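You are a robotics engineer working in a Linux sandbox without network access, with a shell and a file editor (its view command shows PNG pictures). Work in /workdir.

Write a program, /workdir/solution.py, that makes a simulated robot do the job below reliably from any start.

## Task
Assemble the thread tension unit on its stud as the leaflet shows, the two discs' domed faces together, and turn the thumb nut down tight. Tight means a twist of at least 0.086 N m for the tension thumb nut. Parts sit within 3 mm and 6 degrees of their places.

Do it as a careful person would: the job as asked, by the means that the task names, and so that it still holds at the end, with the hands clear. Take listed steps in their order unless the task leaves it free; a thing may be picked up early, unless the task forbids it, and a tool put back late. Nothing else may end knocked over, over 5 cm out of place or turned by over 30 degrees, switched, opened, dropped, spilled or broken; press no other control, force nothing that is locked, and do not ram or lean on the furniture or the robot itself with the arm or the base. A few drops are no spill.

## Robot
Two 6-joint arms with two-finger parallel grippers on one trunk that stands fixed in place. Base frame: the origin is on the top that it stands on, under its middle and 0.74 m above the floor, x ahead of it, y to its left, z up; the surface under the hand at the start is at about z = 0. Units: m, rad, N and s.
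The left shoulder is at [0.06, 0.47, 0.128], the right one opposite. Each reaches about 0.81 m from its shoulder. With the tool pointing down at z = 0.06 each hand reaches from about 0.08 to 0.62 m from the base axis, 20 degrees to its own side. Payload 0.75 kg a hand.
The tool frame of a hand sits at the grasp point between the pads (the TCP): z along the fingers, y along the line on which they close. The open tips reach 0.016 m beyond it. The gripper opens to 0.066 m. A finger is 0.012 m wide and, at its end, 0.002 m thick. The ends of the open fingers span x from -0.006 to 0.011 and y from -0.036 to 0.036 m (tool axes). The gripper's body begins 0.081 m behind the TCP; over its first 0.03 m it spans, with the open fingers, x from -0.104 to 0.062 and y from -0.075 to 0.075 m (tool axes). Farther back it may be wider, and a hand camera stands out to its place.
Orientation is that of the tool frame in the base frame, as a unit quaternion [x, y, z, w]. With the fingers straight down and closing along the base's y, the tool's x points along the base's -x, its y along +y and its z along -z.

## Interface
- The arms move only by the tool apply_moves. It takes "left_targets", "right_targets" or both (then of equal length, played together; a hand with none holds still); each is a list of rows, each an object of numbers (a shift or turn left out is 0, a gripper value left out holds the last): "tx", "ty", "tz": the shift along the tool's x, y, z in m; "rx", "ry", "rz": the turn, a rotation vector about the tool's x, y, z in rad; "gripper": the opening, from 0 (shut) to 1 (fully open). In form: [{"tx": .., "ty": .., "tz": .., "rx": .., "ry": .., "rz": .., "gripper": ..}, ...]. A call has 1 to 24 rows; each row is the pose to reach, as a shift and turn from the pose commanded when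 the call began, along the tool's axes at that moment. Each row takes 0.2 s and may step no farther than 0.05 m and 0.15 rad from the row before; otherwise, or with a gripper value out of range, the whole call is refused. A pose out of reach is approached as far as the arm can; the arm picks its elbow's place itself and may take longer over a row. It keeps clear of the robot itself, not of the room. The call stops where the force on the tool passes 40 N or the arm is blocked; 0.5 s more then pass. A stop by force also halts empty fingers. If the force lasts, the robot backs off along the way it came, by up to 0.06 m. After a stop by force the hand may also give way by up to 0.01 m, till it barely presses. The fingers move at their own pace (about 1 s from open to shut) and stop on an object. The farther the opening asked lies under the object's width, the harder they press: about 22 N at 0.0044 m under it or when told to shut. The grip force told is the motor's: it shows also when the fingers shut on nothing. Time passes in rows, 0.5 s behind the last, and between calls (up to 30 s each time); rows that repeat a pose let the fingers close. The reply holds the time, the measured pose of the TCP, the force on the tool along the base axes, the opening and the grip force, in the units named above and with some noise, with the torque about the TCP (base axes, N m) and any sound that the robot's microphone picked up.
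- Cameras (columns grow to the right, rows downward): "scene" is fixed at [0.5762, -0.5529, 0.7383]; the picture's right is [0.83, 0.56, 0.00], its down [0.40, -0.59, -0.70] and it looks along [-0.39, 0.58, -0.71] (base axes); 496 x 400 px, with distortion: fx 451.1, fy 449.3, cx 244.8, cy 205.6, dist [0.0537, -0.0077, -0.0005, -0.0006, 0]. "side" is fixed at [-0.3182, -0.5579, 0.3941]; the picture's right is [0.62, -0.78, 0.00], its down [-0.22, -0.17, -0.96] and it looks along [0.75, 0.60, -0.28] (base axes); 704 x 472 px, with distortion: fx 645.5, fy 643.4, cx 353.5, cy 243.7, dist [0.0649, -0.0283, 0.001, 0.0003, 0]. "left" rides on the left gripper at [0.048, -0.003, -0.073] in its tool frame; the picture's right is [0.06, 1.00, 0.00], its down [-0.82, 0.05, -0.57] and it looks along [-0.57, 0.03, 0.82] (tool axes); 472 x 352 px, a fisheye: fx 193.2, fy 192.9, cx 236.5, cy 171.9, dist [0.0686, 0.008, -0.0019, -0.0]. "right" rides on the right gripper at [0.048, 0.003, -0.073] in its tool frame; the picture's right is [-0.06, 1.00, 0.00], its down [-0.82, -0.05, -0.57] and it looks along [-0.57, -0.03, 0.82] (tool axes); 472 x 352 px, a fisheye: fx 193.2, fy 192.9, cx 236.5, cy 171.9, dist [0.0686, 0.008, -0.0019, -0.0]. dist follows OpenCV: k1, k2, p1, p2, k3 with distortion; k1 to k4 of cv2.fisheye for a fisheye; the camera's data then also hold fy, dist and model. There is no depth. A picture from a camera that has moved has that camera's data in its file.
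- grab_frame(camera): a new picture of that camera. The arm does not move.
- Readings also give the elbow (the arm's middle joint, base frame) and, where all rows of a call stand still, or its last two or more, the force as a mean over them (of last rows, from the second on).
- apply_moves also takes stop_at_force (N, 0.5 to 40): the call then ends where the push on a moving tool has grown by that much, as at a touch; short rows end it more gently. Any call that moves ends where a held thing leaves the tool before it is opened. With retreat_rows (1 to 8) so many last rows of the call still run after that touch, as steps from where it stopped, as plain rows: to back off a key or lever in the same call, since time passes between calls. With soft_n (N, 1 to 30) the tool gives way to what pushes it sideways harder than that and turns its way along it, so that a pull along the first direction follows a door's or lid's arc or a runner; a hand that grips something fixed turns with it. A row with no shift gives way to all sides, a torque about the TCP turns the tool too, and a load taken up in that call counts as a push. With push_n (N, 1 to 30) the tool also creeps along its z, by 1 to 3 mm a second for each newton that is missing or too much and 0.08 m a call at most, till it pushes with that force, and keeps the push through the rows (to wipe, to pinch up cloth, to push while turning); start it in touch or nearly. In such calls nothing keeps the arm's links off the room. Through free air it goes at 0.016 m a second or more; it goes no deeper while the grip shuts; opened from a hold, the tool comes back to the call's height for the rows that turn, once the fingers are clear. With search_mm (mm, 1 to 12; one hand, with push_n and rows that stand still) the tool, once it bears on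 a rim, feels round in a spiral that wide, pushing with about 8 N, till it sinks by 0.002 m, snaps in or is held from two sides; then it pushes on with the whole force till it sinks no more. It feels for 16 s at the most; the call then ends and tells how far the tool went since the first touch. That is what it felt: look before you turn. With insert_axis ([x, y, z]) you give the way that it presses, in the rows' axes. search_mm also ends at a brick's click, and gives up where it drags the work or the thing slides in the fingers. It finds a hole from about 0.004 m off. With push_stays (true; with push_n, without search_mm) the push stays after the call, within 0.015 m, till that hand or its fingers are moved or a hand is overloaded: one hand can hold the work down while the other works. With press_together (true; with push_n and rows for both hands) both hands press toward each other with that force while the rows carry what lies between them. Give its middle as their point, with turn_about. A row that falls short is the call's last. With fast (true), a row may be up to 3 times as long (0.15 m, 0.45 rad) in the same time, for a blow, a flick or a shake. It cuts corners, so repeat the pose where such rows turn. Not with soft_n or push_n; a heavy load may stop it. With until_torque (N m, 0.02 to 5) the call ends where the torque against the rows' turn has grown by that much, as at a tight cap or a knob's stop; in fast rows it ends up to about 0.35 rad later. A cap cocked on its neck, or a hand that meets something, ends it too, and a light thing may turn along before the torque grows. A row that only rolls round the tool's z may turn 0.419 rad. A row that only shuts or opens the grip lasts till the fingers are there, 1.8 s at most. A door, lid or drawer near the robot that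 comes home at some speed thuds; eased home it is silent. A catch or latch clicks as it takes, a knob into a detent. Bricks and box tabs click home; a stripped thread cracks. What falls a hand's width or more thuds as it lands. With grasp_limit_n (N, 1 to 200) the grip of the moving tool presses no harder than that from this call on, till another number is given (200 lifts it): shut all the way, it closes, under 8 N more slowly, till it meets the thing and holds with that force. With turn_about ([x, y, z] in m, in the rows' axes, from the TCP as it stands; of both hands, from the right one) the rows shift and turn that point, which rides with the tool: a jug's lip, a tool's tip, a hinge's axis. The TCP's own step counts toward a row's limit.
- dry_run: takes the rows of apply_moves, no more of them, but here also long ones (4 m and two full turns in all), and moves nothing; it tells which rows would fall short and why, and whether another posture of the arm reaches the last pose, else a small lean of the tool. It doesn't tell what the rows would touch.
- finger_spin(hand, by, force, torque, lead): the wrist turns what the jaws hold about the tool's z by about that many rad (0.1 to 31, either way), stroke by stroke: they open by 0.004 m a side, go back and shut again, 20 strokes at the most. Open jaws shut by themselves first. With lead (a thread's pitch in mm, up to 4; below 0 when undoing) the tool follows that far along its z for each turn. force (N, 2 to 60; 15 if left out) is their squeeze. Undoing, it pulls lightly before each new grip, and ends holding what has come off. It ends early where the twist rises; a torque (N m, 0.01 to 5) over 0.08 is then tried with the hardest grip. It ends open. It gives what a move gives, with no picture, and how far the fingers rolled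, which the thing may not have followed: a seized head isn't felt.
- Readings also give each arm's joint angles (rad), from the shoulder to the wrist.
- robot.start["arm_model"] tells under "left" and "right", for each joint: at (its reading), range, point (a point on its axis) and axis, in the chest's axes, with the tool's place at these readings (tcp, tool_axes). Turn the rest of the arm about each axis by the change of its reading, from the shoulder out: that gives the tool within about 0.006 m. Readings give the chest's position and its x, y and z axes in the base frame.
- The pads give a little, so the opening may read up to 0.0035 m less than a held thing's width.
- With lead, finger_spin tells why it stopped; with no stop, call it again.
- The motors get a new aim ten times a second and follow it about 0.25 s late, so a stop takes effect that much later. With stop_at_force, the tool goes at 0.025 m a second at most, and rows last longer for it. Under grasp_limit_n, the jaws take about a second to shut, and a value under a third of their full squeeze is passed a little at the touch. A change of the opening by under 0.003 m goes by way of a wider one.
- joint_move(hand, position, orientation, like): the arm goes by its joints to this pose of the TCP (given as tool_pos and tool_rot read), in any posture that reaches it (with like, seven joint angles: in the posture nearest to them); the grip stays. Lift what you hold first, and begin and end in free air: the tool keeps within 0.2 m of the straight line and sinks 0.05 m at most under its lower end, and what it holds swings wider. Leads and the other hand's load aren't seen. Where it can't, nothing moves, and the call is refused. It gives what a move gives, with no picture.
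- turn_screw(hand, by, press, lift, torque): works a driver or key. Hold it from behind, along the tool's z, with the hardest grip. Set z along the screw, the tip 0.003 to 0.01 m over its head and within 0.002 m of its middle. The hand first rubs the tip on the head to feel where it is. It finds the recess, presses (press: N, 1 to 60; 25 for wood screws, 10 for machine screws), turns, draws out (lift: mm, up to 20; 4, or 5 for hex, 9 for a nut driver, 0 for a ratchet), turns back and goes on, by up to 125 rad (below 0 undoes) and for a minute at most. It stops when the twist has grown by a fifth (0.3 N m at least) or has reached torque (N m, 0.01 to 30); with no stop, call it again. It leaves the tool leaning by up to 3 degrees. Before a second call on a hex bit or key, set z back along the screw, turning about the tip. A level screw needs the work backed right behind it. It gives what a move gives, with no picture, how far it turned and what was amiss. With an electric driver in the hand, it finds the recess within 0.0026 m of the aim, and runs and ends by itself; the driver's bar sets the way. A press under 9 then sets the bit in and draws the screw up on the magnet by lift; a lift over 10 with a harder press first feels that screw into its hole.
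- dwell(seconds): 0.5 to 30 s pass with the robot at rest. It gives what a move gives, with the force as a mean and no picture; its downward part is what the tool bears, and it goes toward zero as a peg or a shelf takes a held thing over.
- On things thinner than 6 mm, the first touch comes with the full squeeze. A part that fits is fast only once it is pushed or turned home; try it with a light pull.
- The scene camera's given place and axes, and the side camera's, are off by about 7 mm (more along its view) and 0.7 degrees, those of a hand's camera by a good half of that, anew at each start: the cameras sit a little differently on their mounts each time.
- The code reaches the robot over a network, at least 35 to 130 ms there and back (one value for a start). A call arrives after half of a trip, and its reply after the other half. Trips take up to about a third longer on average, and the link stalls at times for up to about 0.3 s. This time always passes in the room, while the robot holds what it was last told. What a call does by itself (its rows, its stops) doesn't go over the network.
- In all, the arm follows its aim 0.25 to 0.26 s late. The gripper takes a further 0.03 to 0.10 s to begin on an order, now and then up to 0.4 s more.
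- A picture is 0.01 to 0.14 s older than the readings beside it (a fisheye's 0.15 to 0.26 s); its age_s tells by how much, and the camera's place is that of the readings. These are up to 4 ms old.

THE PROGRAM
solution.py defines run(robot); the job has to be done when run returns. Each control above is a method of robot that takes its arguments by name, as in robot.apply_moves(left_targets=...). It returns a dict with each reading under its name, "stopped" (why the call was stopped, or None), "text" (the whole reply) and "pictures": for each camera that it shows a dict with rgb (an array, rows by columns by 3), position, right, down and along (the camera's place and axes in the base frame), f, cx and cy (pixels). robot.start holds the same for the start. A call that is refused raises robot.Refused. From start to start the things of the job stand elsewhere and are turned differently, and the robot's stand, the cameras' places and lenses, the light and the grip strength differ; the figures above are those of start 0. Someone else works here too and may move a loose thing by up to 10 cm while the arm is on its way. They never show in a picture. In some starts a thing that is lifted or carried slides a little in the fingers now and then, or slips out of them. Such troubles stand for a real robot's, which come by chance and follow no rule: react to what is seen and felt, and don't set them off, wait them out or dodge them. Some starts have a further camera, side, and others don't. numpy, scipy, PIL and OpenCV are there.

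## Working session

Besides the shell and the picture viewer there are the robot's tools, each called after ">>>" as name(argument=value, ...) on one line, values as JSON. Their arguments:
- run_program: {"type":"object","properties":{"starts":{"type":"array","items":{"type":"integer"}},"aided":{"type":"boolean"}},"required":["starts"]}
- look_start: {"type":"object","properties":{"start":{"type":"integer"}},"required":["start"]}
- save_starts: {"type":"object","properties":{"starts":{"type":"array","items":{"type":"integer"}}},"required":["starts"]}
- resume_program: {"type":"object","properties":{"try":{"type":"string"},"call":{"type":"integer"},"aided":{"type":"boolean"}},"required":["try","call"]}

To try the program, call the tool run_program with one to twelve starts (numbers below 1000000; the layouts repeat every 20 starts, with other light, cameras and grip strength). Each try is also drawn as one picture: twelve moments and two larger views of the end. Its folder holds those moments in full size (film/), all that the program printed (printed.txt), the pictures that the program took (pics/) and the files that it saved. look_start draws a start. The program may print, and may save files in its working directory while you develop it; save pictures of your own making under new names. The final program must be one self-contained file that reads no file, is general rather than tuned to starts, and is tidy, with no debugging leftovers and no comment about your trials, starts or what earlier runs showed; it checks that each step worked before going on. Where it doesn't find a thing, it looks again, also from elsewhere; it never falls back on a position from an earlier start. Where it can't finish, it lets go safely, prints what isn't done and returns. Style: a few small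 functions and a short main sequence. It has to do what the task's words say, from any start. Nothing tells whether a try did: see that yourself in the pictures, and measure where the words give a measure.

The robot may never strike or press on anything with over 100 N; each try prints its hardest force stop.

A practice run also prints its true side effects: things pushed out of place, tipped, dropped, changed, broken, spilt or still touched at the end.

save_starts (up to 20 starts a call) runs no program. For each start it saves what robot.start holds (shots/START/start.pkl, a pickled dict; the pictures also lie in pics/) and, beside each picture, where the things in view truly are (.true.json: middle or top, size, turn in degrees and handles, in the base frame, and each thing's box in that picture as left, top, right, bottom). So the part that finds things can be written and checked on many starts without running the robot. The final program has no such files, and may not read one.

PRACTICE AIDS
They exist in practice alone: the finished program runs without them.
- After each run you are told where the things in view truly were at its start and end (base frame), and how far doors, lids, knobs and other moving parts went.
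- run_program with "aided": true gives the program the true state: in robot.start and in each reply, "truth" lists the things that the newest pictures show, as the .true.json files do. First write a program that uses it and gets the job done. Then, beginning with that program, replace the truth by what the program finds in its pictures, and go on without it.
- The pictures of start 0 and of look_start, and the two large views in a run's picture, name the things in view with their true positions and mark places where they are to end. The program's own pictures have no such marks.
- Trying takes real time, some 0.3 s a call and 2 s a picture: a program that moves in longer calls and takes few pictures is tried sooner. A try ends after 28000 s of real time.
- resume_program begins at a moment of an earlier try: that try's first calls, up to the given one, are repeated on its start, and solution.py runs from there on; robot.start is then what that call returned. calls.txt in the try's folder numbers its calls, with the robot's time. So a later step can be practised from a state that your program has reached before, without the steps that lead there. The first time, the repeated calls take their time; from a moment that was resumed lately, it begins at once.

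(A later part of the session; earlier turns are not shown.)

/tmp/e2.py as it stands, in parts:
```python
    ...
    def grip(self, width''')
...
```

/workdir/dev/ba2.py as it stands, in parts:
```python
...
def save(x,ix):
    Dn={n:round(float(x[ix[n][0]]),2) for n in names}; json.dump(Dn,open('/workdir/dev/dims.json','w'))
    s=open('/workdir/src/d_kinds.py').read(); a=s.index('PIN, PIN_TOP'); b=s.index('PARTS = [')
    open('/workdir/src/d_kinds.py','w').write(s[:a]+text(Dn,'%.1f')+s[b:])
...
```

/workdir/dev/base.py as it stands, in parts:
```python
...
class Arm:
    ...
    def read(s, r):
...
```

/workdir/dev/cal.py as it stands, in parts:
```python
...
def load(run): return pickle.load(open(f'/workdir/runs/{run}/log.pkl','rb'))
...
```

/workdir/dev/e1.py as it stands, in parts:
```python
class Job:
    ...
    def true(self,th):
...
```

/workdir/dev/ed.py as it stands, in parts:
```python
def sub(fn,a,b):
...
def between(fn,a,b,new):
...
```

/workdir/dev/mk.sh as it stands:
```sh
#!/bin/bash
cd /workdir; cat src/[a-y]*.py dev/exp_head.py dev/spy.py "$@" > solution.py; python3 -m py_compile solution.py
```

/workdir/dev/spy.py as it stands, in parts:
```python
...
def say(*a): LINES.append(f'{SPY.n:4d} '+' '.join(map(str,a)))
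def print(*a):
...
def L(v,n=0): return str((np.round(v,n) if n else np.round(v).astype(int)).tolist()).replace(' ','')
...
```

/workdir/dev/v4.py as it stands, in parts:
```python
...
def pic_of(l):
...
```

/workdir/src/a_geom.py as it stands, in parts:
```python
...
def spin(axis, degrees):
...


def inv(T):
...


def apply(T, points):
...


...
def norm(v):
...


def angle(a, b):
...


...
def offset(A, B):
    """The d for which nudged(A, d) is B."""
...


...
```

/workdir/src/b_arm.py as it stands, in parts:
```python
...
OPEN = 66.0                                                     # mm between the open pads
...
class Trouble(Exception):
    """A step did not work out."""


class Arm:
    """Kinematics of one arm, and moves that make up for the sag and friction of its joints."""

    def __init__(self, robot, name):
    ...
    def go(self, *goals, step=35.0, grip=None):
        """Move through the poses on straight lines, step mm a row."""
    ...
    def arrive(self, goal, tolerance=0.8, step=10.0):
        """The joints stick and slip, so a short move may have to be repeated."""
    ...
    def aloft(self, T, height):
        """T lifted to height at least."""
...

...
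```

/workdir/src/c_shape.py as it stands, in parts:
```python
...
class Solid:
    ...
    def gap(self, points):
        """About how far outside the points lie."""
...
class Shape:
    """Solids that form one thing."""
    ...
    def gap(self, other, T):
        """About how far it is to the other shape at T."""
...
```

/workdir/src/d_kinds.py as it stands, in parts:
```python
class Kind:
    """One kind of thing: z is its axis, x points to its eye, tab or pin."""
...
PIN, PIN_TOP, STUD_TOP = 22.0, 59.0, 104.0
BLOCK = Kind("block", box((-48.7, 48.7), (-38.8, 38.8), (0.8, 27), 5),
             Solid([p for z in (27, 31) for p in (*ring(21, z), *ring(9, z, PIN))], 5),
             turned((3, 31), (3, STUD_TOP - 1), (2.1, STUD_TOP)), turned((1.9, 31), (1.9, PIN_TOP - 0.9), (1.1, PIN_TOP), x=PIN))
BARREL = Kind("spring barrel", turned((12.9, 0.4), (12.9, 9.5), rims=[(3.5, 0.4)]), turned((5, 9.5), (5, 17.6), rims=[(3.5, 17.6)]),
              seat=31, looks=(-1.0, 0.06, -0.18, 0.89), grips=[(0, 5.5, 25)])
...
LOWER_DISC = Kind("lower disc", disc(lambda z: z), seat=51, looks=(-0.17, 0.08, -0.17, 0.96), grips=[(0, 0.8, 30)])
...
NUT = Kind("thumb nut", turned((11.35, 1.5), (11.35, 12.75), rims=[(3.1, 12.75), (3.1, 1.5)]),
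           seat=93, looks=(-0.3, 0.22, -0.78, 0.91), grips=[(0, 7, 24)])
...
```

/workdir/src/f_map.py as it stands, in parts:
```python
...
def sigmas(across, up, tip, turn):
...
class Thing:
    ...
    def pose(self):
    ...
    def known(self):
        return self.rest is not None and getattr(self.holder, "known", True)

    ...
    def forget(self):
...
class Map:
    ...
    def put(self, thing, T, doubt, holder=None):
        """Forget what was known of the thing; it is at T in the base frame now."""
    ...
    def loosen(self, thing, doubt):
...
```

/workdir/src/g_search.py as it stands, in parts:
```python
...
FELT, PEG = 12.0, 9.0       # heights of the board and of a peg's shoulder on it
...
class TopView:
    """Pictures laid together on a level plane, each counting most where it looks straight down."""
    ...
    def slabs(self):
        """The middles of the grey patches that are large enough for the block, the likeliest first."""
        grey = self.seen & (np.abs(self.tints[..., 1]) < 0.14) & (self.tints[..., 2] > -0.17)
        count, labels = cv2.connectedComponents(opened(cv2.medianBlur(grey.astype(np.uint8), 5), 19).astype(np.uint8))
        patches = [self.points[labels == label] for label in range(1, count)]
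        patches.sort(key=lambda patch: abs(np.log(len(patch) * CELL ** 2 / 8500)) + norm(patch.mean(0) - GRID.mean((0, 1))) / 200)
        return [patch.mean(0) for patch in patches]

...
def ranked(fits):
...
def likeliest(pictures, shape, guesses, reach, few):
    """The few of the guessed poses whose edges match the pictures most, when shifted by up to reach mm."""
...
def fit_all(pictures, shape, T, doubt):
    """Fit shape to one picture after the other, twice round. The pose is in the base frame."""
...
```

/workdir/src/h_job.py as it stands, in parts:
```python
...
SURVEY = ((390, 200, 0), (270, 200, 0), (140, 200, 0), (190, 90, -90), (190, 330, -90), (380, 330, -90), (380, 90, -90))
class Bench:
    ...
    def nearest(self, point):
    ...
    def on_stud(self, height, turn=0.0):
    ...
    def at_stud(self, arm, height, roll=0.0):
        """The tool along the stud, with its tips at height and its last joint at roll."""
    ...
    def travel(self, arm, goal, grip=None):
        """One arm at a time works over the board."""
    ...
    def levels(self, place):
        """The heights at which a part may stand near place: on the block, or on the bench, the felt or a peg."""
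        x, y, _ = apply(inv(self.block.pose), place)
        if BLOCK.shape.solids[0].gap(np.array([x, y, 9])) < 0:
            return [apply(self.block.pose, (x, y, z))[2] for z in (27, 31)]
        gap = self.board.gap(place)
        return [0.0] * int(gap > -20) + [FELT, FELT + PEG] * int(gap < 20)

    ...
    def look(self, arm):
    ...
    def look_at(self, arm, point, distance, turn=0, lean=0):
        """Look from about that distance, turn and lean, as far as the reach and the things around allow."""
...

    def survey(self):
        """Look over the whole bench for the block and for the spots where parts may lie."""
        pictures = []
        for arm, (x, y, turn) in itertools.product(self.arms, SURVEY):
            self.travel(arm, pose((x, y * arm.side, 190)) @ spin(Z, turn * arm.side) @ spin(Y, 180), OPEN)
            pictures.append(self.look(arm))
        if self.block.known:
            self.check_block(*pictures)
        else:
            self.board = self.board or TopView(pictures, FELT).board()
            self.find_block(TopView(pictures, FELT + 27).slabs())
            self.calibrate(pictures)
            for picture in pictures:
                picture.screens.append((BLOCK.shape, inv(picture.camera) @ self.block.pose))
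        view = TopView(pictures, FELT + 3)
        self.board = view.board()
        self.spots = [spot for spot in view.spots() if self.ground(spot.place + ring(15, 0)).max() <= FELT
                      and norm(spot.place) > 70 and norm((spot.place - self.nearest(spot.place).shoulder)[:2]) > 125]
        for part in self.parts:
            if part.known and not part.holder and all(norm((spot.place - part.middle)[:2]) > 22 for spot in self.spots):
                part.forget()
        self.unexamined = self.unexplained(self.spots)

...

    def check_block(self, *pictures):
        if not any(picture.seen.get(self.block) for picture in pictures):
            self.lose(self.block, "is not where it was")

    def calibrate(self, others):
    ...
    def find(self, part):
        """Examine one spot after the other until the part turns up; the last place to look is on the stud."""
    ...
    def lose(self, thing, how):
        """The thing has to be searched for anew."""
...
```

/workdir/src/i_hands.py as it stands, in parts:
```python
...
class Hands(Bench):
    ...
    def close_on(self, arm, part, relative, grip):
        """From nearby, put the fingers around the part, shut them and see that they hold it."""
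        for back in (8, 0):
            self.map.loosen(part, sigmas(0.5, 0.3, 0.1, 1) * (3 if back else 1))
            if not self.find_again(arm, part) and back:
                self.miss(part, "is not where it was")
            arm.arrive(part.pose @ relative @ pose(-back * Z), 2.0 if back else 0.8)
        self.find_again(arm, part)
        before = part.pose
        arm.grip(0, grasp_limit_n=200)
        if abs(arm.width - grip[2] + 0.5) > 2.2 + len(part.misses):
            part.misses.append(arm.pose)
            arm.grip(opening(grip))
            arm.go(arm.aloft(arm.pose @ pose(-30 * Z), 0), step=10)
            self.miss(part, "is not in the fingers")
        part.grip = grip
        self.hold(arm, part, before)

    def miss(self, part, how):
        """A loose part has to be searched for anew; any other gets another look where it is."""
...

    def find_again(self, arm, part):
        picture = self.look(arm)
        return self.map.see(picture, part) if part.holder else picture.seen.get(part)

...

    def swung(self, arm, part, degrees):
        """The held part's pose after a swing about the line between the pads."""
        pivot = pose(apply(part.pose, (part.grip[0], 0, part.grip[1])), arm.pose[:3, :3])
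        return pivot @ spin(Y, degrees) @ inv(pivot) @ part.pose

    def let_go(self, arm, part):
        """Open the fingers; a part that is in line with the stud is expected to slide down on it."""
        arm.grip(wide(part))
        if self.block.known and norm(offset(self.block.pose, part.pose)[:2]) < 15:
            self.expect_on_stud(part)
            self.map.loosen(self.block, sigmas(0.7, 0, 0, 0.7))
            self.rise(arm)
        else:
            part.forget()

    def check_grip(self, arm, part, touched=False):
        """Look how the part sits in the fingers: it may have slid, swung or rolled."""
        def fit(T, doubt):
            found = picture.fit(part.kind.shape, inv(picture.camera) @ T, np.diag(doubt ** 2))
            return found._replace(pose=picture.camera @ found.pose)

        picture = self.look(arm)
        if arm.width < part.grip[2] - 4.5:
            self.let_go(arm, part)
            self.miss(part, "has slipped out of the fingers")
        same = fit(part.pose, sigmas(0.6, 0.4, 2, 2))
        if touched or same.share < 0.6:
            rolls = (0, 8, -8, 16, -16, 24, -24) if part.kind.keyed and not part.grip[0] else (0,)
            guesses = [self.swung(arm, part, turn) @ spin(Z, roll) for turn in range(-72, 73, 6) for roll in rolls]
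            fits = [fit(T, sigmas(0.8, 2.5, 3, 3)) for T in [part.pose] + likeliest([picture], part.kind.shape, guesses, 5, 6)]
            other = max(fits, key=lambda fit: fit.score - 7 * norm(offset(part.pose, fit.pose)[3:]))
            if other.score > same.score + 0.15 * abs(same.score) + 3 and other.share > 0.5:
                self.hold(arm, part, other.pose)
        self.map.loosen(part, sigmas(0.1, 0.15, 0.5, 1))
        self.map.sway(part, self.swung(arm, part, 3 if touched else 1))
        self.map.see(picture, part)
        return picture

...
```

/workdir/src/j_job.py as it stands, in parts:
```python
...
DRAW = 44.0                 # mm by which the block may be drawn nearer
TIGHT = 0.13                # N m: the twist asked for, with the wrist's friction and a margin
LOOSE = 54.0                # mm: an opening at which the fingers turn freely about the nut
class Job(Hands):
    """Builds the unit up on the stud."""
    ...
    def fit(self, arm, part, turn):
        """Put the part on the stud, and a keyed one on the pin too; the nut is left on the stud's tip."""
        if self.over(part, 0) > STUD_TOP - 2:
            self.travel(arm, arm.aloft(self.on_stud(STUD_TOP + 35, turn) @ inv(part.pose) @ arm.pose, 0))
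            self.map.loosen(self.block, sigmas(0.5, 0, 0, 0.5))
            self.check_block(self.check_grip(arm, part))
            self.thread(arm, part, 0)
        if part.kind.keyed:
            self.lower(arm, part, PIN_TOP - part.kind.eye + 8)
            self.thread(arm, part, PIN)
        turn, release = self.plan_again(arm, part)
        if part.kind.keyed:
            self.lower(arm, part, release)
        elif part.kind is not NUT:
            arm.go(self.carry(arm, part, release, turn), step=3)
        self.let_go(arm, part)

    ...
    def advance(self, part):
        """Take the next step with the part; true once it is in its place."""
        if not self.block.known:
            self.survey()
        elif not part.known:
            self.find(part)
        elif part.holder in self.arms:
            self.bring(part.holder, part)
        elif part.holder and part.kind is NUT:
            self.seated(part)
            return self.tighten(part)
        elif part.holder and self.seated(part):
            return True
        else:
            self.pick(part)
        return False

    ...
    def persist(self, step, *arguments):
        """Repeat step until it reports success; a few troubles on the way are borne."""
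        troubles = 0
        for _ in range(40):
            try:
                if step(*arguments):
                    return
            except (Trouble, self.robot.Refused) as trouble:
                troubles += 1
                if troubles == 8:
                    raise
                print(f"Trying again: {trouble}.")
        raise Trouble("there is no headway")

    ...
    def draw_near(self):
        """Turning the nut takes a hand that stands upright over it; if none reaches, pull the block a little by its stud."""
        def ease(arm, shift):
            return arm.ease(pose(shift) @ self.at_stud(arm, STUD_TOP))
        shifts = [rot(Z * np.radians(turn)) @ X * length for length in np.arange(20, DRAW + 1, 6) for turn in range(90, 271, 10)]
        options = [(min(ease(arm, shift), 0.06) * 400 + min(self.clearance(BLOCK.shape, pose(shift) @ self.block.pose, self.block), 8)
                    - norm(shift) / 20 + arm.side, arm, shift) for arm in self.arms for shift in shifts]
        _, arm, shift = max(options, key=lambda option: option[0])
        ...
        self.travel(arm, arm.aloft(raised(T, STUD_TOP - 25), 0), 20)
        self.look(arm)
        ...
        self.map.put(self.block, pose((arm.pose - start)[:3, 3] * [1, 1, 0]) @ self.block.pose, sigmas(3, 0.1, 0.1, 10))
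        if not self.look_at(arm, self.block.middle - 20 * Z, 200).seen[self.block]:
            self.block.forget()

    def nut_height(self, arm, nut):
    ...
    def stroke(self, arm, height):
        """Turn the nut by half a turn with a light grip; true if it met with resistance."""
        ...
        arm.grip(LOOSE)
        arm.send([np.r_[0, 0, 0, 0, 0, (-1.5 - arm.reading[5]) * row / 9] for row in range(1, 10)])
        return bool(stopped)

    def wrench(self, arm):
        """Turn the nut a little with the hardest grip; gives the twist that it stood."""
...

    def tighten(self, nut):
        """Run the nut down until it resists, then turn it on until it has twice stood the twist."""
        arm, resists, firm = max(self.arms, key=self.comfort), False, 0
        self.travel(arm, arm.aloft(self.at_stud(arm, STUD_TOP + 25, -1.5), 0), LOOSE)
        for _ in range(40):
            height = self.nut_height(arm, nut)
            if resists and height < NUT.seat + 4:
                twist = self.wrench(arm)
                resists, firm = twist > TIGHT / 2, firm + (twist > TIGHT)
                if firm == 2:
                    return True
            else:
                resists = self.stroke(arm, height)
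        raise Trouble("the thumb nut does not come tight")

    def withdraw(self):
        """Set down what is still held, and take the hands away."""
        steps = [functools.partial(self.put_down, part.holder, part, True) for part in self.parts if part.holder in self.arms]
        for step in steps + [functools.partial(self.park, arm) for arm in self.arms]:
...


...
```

View /workdir/v/a.png

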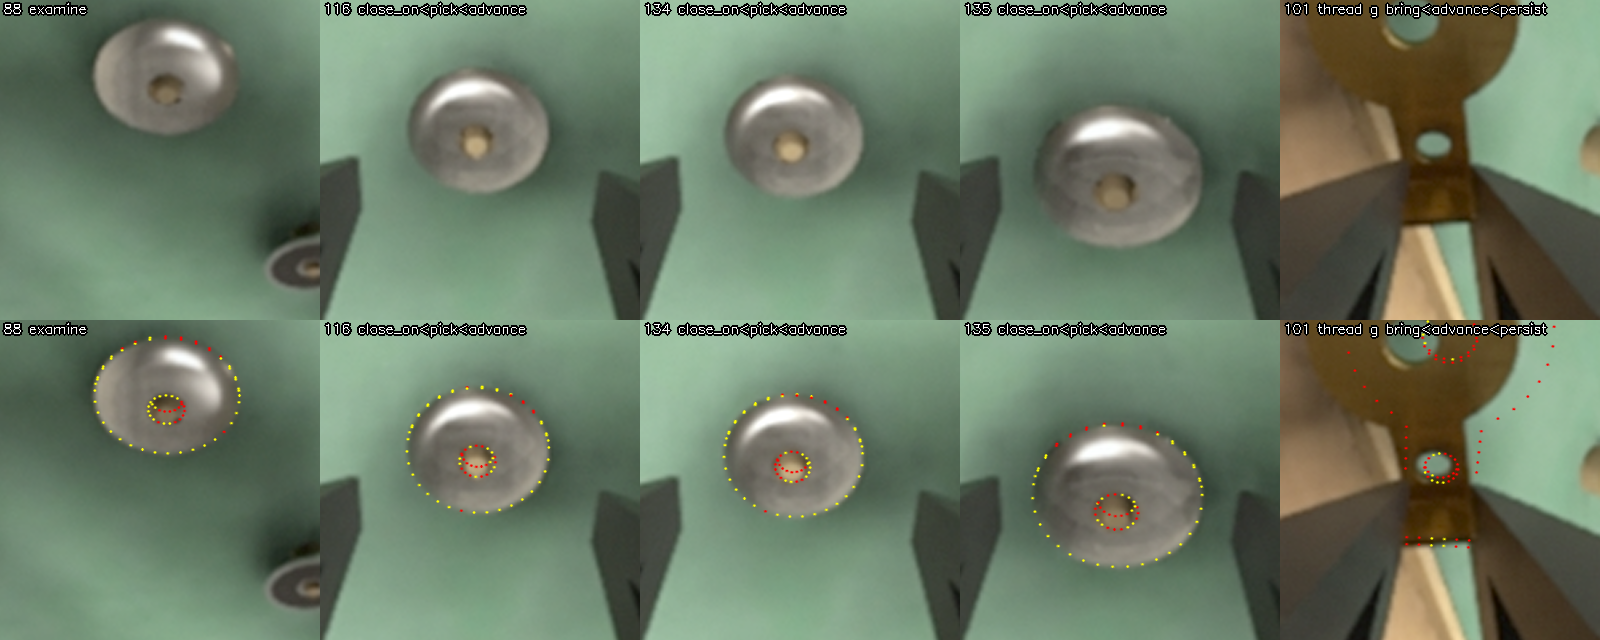

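```bash
cd /workdir && python3 - <<'E'
exec(open('/workdir/dev/v4.py').read().split("if __name__")[0])
log=pickle.load(open('runs/025_start17/log.pkl','rb'))
for i in (115,116,117,134): print(i,log[i]['tag'],log[i]['n'],log[i]['shares'],log[i]['tool'][:3,3].round())
l=log[116]; p=pic_of(l); T=inv(l['cam'])@l['things']['lower disc'][0]
for s in (0.3,1,2,3):
    f=p.fit(LOWER_DISC.shape,T,np.diag(sigmas(s,s,1,2)**2)); print(s,f.share,f.score,offset(T,f.pose))
E
cat runs/025_start17/printed.txt | head; sed -n '390,398p' runs/025_start17/calls.txt
```

```text
115 seat thread guard 391 {'block': 0.64, 'release washer': None, 'thumb nut': None} [352. -33. 114.]
116 close_on<pick<advance 396 {'block': None, 'lower disc': None, 'upper disc': 0.88} [354. 142.  64.]
117 survey<candidates<find 398 {'block': 0.74} [392. 200. 189.]
134 close_on<pick<advance 438 {'block': None, 'lower disc': 0.72, 'upper disc': 0.88} [353. 144.  65.]
0.3 0.7430919290949306 35.70863218048283 [-0.04 -0.07 -0.06  0.   -0.   -0.  ]
1 0.7476456935501259 36.22195903862992 [ 0.05 -0.18 -0.34  0.   -0.   -0.  ]
2 0.7482805783876124 36.31885468389229 [ 0.11 -0.24 -0.51  0.   -0.   -0.  ]
3 0.7456994516226779 36.05737912246407 [ 0.13 -0.26 -0.55  0.   -0.   -0.  ]
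396 Trying again: the lower disc is not where it was.
706 Trying again: the block is not where it was.
765 Trying again: the block is not in sight.
960 Trying again: the block is not where it was.
1019 Trying again: the block is not in sight.
1078 Trying again: the block is not in sight.
1136 Trying again: the block is not in sight.
1195 Trying again: the block is not in sight.
1254 Giving up, as the block is not in sight. Not done: thumb nut.
390 1044.8 s apply_moves
391 1044.9 s grab_frame
392 1050.8 s apply_moves
393 1056.2 s apply_moves
394 1057.8 s apply_moves
395 1061.8 s apply_moves
396 1061.8 s grab_frame
397 1066.1 s apply_moves
398 1066.1 s grab_frame
```

```bash
cd /workdir && cp -r src src_old4 && cat dev/ed.py && python3 - <<'E'
import sys; sys.path.insert(0,'dev')
from ed import *
sub('src/d_kinds.py','BARREL = Kind(','SLAB = Shape(BLOCK.shape.solids[0])\nBARREL = Kind(')
sub('src/f_map.py','return self.rest is not None and getattr(self.holder, "known", True)','return self.rest is not None')
sub('src/h_job.py','''    def survey(self):
        """Look over the whole bench for the block and for the spots where parts may lie."""
        pictures = []
        for arm, (x, y, turn) in itertools.product(self.arms, SURVEY):
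            self.travel(arm, pose((x, y * arm.side, 190)) @ spin(Z, turn * arm.side) @ spin(Y, 180), OPEN)
            pictures.append(self.look(arm))
''','''    def overview(self):
        pictures = []
        for arm, (x, y, turn) in itertools.product(self.arms, SURVEY):
            self.travel(arm, pose((x, y * arm.side, 190)) @ spin(Z, turn * arm.side) @ spin(Y, 180), OPEN)
            pictures.append(self.look(arm))
        return pictures

    def survey(self):
        """Look over the whole bench for the block and for the spots where parts may lie."""
        pictures = self.overview()
''')
sub('src/h_job.py','''    def check_block(self, *pictures):
        if not any(picture.seen.get(self.block) for picture in pictures):
            self.lose(self.block, "is not where it was")
''','''    def follow_block(self, places):
        """Find the block, which has been pushed, near one of the places: it still stands and points about as it did."""
        last = self.block.pose
        for place, view in itertools.product(places[:3], (0, 90, -90)):
            pictures = [self.look_at(self.nearest(place), place, 220, view, -12)]
            guesses = [pose((*place[:2], last[2, 3]), last[:3, :3]) @ spin(Z, turn) for turn in range(-42, 43, 6)]
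            best = ranked(fit_all(pictures, SLAB, T, sigmas(14, 1, 0.5, 3)) for T in likeliest(pictures, SLAB, guesses, 40, 4))[-1]
            if best.share > 0.72 and best.score > 120:
                self.map.put(self.block, best.pose, sigmas(4, 1.5, 1, 3))
                return all(self.look_at(self.nearest(place), self.block.middle, 180, turn, -20).seen[self.block] for turn in (-60, 60))
        return False

    def check_block(self, *pictures):
        """If none of the pictures shows the block as expected, look again: from here, from afar, and all over the bench."""
        if not any(picture.seen.get(self.block) for picture in pictures):
            self.map.loosen(self.block, sigmas(2.5, 0, 0, 2.5))
            if not self.look(pictures[-1].arm).seen.get(self.block):
                found = self.follow_block([self.block.middle]) or self.follow_block(TopView(self.overview(), FELT + 27).slabs())
                raise Trouble("the block had been pushed" if found else "the block is not in sight")
''')
sub('src/h_job.py','if BLOCK.shape.solids[0].gap(','if BLOCK.shape.solids[0].gap(')
sub('src/g_search.py','''        patches.sort(key''','''        patches.sort(key''')
sub('src/i_hands.py','''        for back in (8, 0):
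            self.map.loosen(part, sigmas(0.5, 0.3, 0.1, 1) * (3 if back else 1))
            if not self.find_again(arm, part) and back:
                self.miss(part, "is not where it was")
            arm.arrive(part.pose @ relative @ pose(-back * Z), 2.0 if back else 0.8)
        self.find_again(arm, part)
''','''        if not any(self.find_again(arm, part, doubt) for doubt in (3, 6)):
            self.miss(part, "is not where it was")
        for back, tolerance, doubt in ((8, 2.0, 1), (0, 0.8, 0)):
            arm.arrive(part.pose @ relative @ pose(-back * Z), tolerance)
            self.find_again(arm, part, doubt)
''')
sub('src/i_hands.py','''    def find_again(self, arm, part):
''','''    def find_again(self, arm, part, doubt):
        self.map.loosen(part, doubt * sigmas(0.5, 0.3, 0.1, 1))
''')
sub('src/i_hands.py','''    def swung(self, arm, part, degrees):
        """The held part's pose after a swing about the line between the pads."""
        pivot = pose(apply(part.pose, (part.grip[0], 0, part.grip[1])), arm.pose[:3, :3])
        return pivot @ spin(Y, degrees) @ inv(pivot) @ part.pose
''','''    def swung(self, arm, part, swing, roll=0):
        """The held part's pose after a swing about the line between the pads, and a roll in its own plane."""
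        held = pose((part.grip[0], 0, part.grip[1]))
        pivot = pose((part.pose @ held)[:3, 3], arm.pose[:3, :3])
        return pivot @ spin(Y, swing) @ inv(pivot) @ part.pose @ held @ spin(Z, roll) @ inv(held)
''')
sub('src/i_hands.py','''if part.kind.keyed and not part.grip[0] else (0,)
            guesses = [self.swung(arm, part, turn) @ spin(Z, roll) for turn in''','''if part.kind.keyed and (same.share < 0.6 or not part.grip[0]) else (0,)
            guesses = [self.swung(arm, part, swing, roll) for swing in''')
sub('src/i_hands.py','if self.block.known and norm(offset(self.block.pose, part.pose)[:2]) < 15','if norm(offset(self.block.pose, part.pose)[:2]) < 15')
sub('src/j_job.py','''        if not self.block.known:
            self.survey()
        elif not part.known:
            self.find(part)''','''        if not part.known:
            self.find(part)''')
sub('src/j_job.py','''        if not self.look_at(arm, self.block.middle - 20 * Z, 200).seen[self.block]:
            self.block.forget()
''','''        self.check_block(self.look_at(arm, self.block.middle - 20 * Z, 200))
''')
sub('src/j_job.py','''        self.map.loosen(self.block, sigmas(0.5, 0, 0, 0.5))
        self.map.loosen(nut, sigmas(0.1, 1, 0.1, 0))
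''','''        self.map.loosen(self.block, sigmas(0.8, 0, 0, 1))
        self.map.loosen(nut, sigmas(0.1, 1, 0.1, 0))
''')
sub('src/j_job.py','''* row / 9] for row in range(1, 10)])''','''* min(row / 9, 1)] for row in range(1, 13)])''')
between('src/j_job.py','    def tighten(self, nut):','    def withdraw(self):','''    def tighten(self, nut):
        """Run the nut down until it resists, then turn it on until it has stood the twist four times, or twice by a wide margin."""
        arm, resists, proof = max(self.arms, key=self.comfort), False, 0
        self.travel(arm, arm.aloft(self.at_stud(arm, STUD_TOP + 25, -1.5), 0), LOOSE)
        self.map.loosen(nut, sigmas(0, 4, 0, 0))
        for _ in range(40):
            height = self.nut_height(arm, nut)
            if resists and height < NUT.seat + 4:
                before = self.block.pose
                twist = self.wrench(arm)
                resists, proof = twist > TIGHT / 2, proof + (twist > TIGHT) + (twist > TIGHT + 0.025)
                if proof >= 4:
                    return True
            else:
                resists = self.stroke(arm, height)
        raise Trouble("the thumb nut does not come tight")

''')
sub('src/j_job.py','TIGHT = 0.13                # N m: the twist asked for, with the wrist\'s friction and a margin','TIGHT = 0.086 + 0.02        # N m: the twist asked for, and the friction of the wrist')
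E
```

```text
def sub(fn,a,b):
    fn='/workdir/src/'+fn; s=open(fn).read(); assert s.count(a)==1,(fn,s.count(a),a); open(fn,'w').write(s.replace(a,b))
def between(fn,a,b,new):
    fn='/workdir/src/'+fn; s=open(fn).read(); i=s.index(a); j=s.index(b,i) if b else len(s); open(fn,'w').write(s[:i]+new+s[j:])Traceback (most recent call last):
  File "<stdin>", line 3, in <module>
  File "/workdir/dev/ed.py", line 2, in sub
    fn='/workdir/src/'+fn; s=open(fn).read(); assert s.count(a)==1,(fn,s.count(a),a); open(fn,'w').write(s.replace(a,b))
                             ~~~~^^^^
FileNotFoundError: [Errno 2] No such file or directory: '/workdir/src/src/d_kinds.py'
```

```bash
cd /workdir && python3 - <<'E'
import sys; sys.path.insert(0,'dev')
from ed import *
sub('d_kinds.py','BARREL = Kind(','SLAB = Shape(BLOCK.shape.solids[0])\nBARREL = Kind(')
sub('f_map.py','return self.rest is not None and getattr(self.holder, "known", True)','return self.rest is not None')
sub('b_arm.py','''    """A step did not work out."""
''','''    """A step did not work out."""


class Impasse(Trouble):
    """Trying again would only do harm."""
''')
sub('h_job.py','''    def survey(self):
        """Look over the whole bench for the block and for the spots where parts may lie."""
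        pictures = []
        for arm, (x, y, turn) in itertools.product(self.arms, SURVEY):
            self.travel(arm, pose((x, y * arm.side, 190)) @ spin(Z, turn * arm.side) @ spin(Y, 180), OPEN)
            pictures.append(self.look(arm))
''','''    def overview(self):
        pictures = []
        for arm, (x, y, turn) in itertools.product(self.arms, SURVEY):
            self.travel(arm, pose((x, y * arm.side, 190)) @ spin(Z, turn * arm.side) @ spin(Y, 180), OPEN)
            pictures.append(self.look(arm))
        return pictures

    def survey(self):
        """Look over the whole bench for the block and for the spots where parts may lie."""
        pictures = self.overview()
''')
sub('h_job.py','''    def check_block(self, *pictures):
        if not any(picture.seen.get(self.block) for picture in pictures):
            self.lose(self.block, "is not where it was")
''','''    def follow_block(self, places):
        """Find the block, which has been pushed, near one of the places: it still stands and points about as it did."""
        last = self.block.pose
        for place, view in itertools.product(places[:3], (0, 90, -90)):
            pictures = [self.look_at(self.nearest(place), place, 220, view, -12)]
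            guesses = [pose((*place[:2], last[2, 3]), last[:3, :3]) @ spin(Z, turn) for turn in range(-42, 43, 6)]
            best = ranked(fit_all(pictures, SLAB, T, sigmas(14, 1, 0.5, 3)) for T in likeliest(pictures, SLAB, guesses, 40, 4))[-1]
            if best.share > 0.72 and best.score > 120:
                self.map.put(self.block, best.pose, sigmas(4, 1.5, 1, 3))
                return all(self.look_at(self.nearest(place), self.block.middle, 180, turn, -20).seen[self.block] for turn in (-60, 60))
        return False

    def check_block(self, *pictures):
        """If none of the pictures shows the block as expected, look again: from here, from afar, and all over the bench."""
        if not any(picture.seen.get(self.block) for picture in pictures):
            self.map.loosen(self.block, sigmas(2.5, 0, 0, 2.5))
            if not self.look(pictures[-1].arm).seen.get(self.block):
                found = self.follow_block([self.block.middle]) or self.follow_block(TopView(self.overview(), FELT + 27).slabs())
                raise Trouble("the block had been pushed" if found else "the block is not in sight")
''')
sub('i_hands.py','''        for back in (8, 0):
            self.map.loosen(part, sigmas(0.5, 0.3, 0.1, 1) * (3 if back else 1))
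            if not self.find_again(arm, part) and back:
                self.miss(part, "is not where it was")
            arm.arrive(part.pose @ relative @ pose(-back * Z), 2.0 if back else 0.8)
        self.find_again(arm, part)
''','''        if not any(self.find_again(arm, part, doubt) for doubt in (3, 6)):
            self.miss(part, "is not where it was")
        for back, tolerance, doubt in ((8, 2.0, 1), (0, 0.8, 0)):
            arm.arrive(part.pose @ relative @ pose(-back * Z), tolerance)
            self.find_again(arm, part, doubt)
''')
sub('i_hands.py','''    def find_again(self, arm, part):
''','''    def find_again(self, arm, part, doubt):
        self.map.loosen(part, doubt * sigmas(0.5, 0.3, 0.1, 1))
''')
sub('i_hands.py','''    def swung(self, arm, part, degrees):
        """The held part's pose after a swing about the line between the pads."""
        pivot = pose(apply(part.pose, (part.grip[0], 0, part.grip[1])), arm.pose[:3, :3])
        return pivot @ spin(Y, degrees) @ inv(pivot) @ part.pose
''','''    def swung(self, arm, part, swing, roll=0):
        """The held part's pose after a swing about the line between the pads, and a roll in its own plane."""
        held = pose((part.grip[0], 0, part.grip[1]))
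        pivot = pose((part.pose @ held)[:3, 3], arm.pose[:3, :3])
        return pivot @ spin(Y, swing) @ inv(pivot) @ part.pose @ held @ spin(Z, roll) @ inv(held)
''')
sub('i_hands.py','''if part.kind.keyed and not part.grip[0] else (0,)
            guesses = [self.swung(arm, part, turn) @ spin(Z, roll) for turn in''','''if part.kind.keyed and (same.share < 0.6 or not part.grip[0]) else (0,)
            guesses = [self.swung(arm, part, swing, roll) for swing in''')
sub('i_hands.py','if self.block.known and norm(offset(self.block.pose, part.pose)[:2]) < 15','if norm(offset(self.block.pose, part.pose)[:2]) < 15')
sub('j_job.py','''        if not self.block.known:
            self.survey()
        elif not part.known:
            self.find(part)''','''        if not part.known:
            self.find(part)''')
sub('j_job.py','''        if not self.look_at(arm, self.block.middle - 20 * Z, 200).seen[self.block]:
            self.block.forget()
''','''        self.check_block(self.look_at(arm, self.block.middle - 20 * Z, 200))
''')
sub('j_job.py','''        self.map.loosen(self.block, sigmas(0.5, 0, 0, 0.5))
        self.map.loosen(nut, sigmas(0.1, 1, 0.1, 0))
''','''        self.map.loosen(self.block, sigmas(0.8, 0, 0, 1))
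        self.map.loosen(nut, sigmas(0.1, 1, 0.1, 0))
''')
sub('j_job.py','''* row / 9] for row in range(1, 10)])''','''* min(row / 9, 1)] for row in range(1, 13)])''')
sub('j_job.py','if troubles == 8:','if troubles == 8 or isinstance(trouble, Impasse):')
between('j_job.py','    def tighten(self, nut):','    def withdraw(self):','''    def tighten(self, nut):
        """Run the nut down until it resists, then turn it on until it has stood the twist four times, or twice with some to spare."""
        arm, start, resists, proof = max(self.arms, key=self.comfort), self.block.pose, False, 0
        self.travel(arm, arm.aloft(self.at_stud(arm, STUD_TOP + 25, -1.5), 0), LOOSE)
        self.map.loosen(nut, sigmas(0, 4, 0, 0))
        for _ in range(40):
            height = self.nut_height(arm, nut)
            if angle(start[:3, 0], self.block.pose[:3, 0]) > 13:
                raise Impasse("the block turns along with the thumb nut")
            if resists and height < NUT.seat + 4:
                twist = self.wrench(arm)
                resists, proof = twist > TIGHT / 2, proof + (twist > TIGHT) + (twist > TIGHT + 0.025)
                if proof >= 4:
                    return True
            else:
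                resists = self.stroke(arm, height)
        raise Trouble("the thumb nut does not come tight")

''')
sub('j_job.py','TIGHT = 0.13                # N m: the twist asked for, with the wrist\'s friction and a margin','TIGHT = 0.086 + 0.02        # N m: the twist asked for, and the friction of the wrist')
E
grep -n "TIGHT\b" src/*.py; cat dev/resume.py | head -60
```

```text
src/j_job.py:6:TIGHT = 0.086 + 0.02        # N m: the twist asked for, and the friction of the wrist
src/j_job.py:229:                resists, proof = twist > TIGHT / 2, proof + (twist > TIGHT) + (twist > TIGHT + 0.025)

def restore(robot,run,n,index=-1):
    "Job as it was at a look of an earlier log"
    st=pickle.load(open(f'/workdir/shots/{n}/start.pkl','rb')); log=pickle.load(open(f'/workdir/runs/{run}/log.pkl','rb'))
    real=robot.start; robot.start=st; J=Job(robot); robot.start=real; log=log[:index%len(log)+1]
    for A in J.arms:
        A.note(real); A.error=[l for l in log if l['arm']==A.name][-1]['error'].copy(); s=J.map.slots[A]; J.map.cov[s[:12],s[:12]]*=.01; J.map.posture[A]=A.reading
    for th in J.map.things:
        if th.kind.name in log[-1]['things']:
            T,h=log[-1]['things'][th.kind.name]
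            J.map.put(th,T,sigmas(.5,.2,.1,.5),{None:None,'block':J.block,'left':J.arms[0],'right':J.arms[1]}[h]); th.grip=th.kind.grips[0] if th.kind.grips else None
    J.busy=[A for A in J.arms if A.name==log[-1]['arm']][0]
    return J
```

```bash
cd /workdir && ls shots | tr '\n' ' '; ls shots/0 shots/0/pics; python3 - <<'E'
import json,glob
for n in range(20):
    for f in sorted(glob.glob(f'/workdir/shots/{n}/pics/*scene*.true.json')):
        d=json.load(open(f)); d=d if isinstance(d,list) else d.get('things',d)
        b=[t for t in d if 'block' in t['name']]
        print(n,b and (b[0]['centre'],b[0]['yaw']))
E
```

```text
0 1 10 101 103 105 106 11 110 115 117 118 12 13 14 15 16 17 18 19 2 3 4 5 6 7 8 9 shots/0:
pics
start.pkl

shots/0/pics:
000_left.json
000_left.png
000_left.true.json
000_right.json
000_right.png
000_right.true.json
000_scene.json
000_scene.png
000_scene.true.json
000_side.json
000_side.png
000_side.true.json
0 ([0.342, -0.021, 0.064], 45.0)
1 ([0.317, 0.028, 0.064], 122.0)
2 ([0.268, 0.015, 0.064], -79.0)
3 ([0.403, 0.053, 0.064], 178.0)
4 ([0.379, 0.022, 0.064], -80.0)
5 ([0.449, 0.012, 0.064], -94.0)
6 ([0.424, -0.005, 0.064], -92.0)
7 ([0.213, -0.067, 0.064], -165.0)
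8 ([0.231, 0.036, 0.064], 38.0)
9 ([0.355, 0.02, 0.064], -136.0)
10 ([0.24, 0.044, 0.064], -131.0)
11 ([0.208, -0.216, 0.064], 8.0)
12 ([0.256, 0.031, 0.064], 88.0)
13 ([0.341, -0.048, 0.064], 100.0)
14 ([0.397, 0.045, 0.064], -61.0)
15 ([0.408, -0.01, 0.064], -109.0)
16 ([0.199, -0.023, 0.064], 175.0)
17 ([0.345, -0.033, 0.064], -12.0)
18 ([0.175, -0.2, 0.061], -102.0)
19 ([0.246, 0.059, 0.064], 130.0)
```

```bash
cd /workdir && cat > dev/drop.py <<'E'

# practice only: let some parts fall once, to exercise the recovery
DROPS={(342,-21):(1,3,5,7,9),(268,15):(0,2,4,6,8),(231,36):(2,3,4,8,9),(341,-48):(0,1,5,6,7)}
fit0=Job.fit; DONE=set()
def fit(J,A,p,turn):
    b=[np.array(t['centre'][:2])*1000 for t in J.robot.start.get('truth') or [] if 'block' in t['name']]
    which=[v for k,v in DROPS.items() if b and norm(b[0]-k)<2]
    i=J.parts.index(p)
    if which and i in which[0] and i not in DONE:
        DONE.add(i); rng=np.random.default_rng(int(abs(A.reading.sum())*1e6))
        s=rng.uniform(0,1); G=J.on_stud(STUD_TOP+35,turn)@inv(p.pose)@A.pose
        place=A.pose[:3,3]*(1-s)+G[:3,3]*s; place[2]=rng.uniform(90,170) if norm((place-J.block.middle)[:2])>90 else 170
        A.go(A.aloft(A.pose,place[2]),A.aloft(pose(place,A.pose[:3,:3]),0)); A.grip(p.grip[2]+8); A.grip(0); say('  DROPPED at',L(place))
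        J.check_grip(A,p)
    return fit0(J,A,p,turn)
Job.fit=fit
E
dev/mk.sh dev/drop.py && python3 -c "
import pickle; s=pickle.load(open('runs/025_start0/start.pkl','rb')); print([t['name'] for t in s['truth']])"
```

```text
['tension stud block', 'spring barrel', 'check spring', 'thread guard', 'tension disc', 'tension disc', 'release washer', 'beehive spring', 'stop washer', 'numbered dial', 'tension thumb nut', 'tension unit board', 'tension unit leaflet', 'blue shorts', 'grey mending basket']
```

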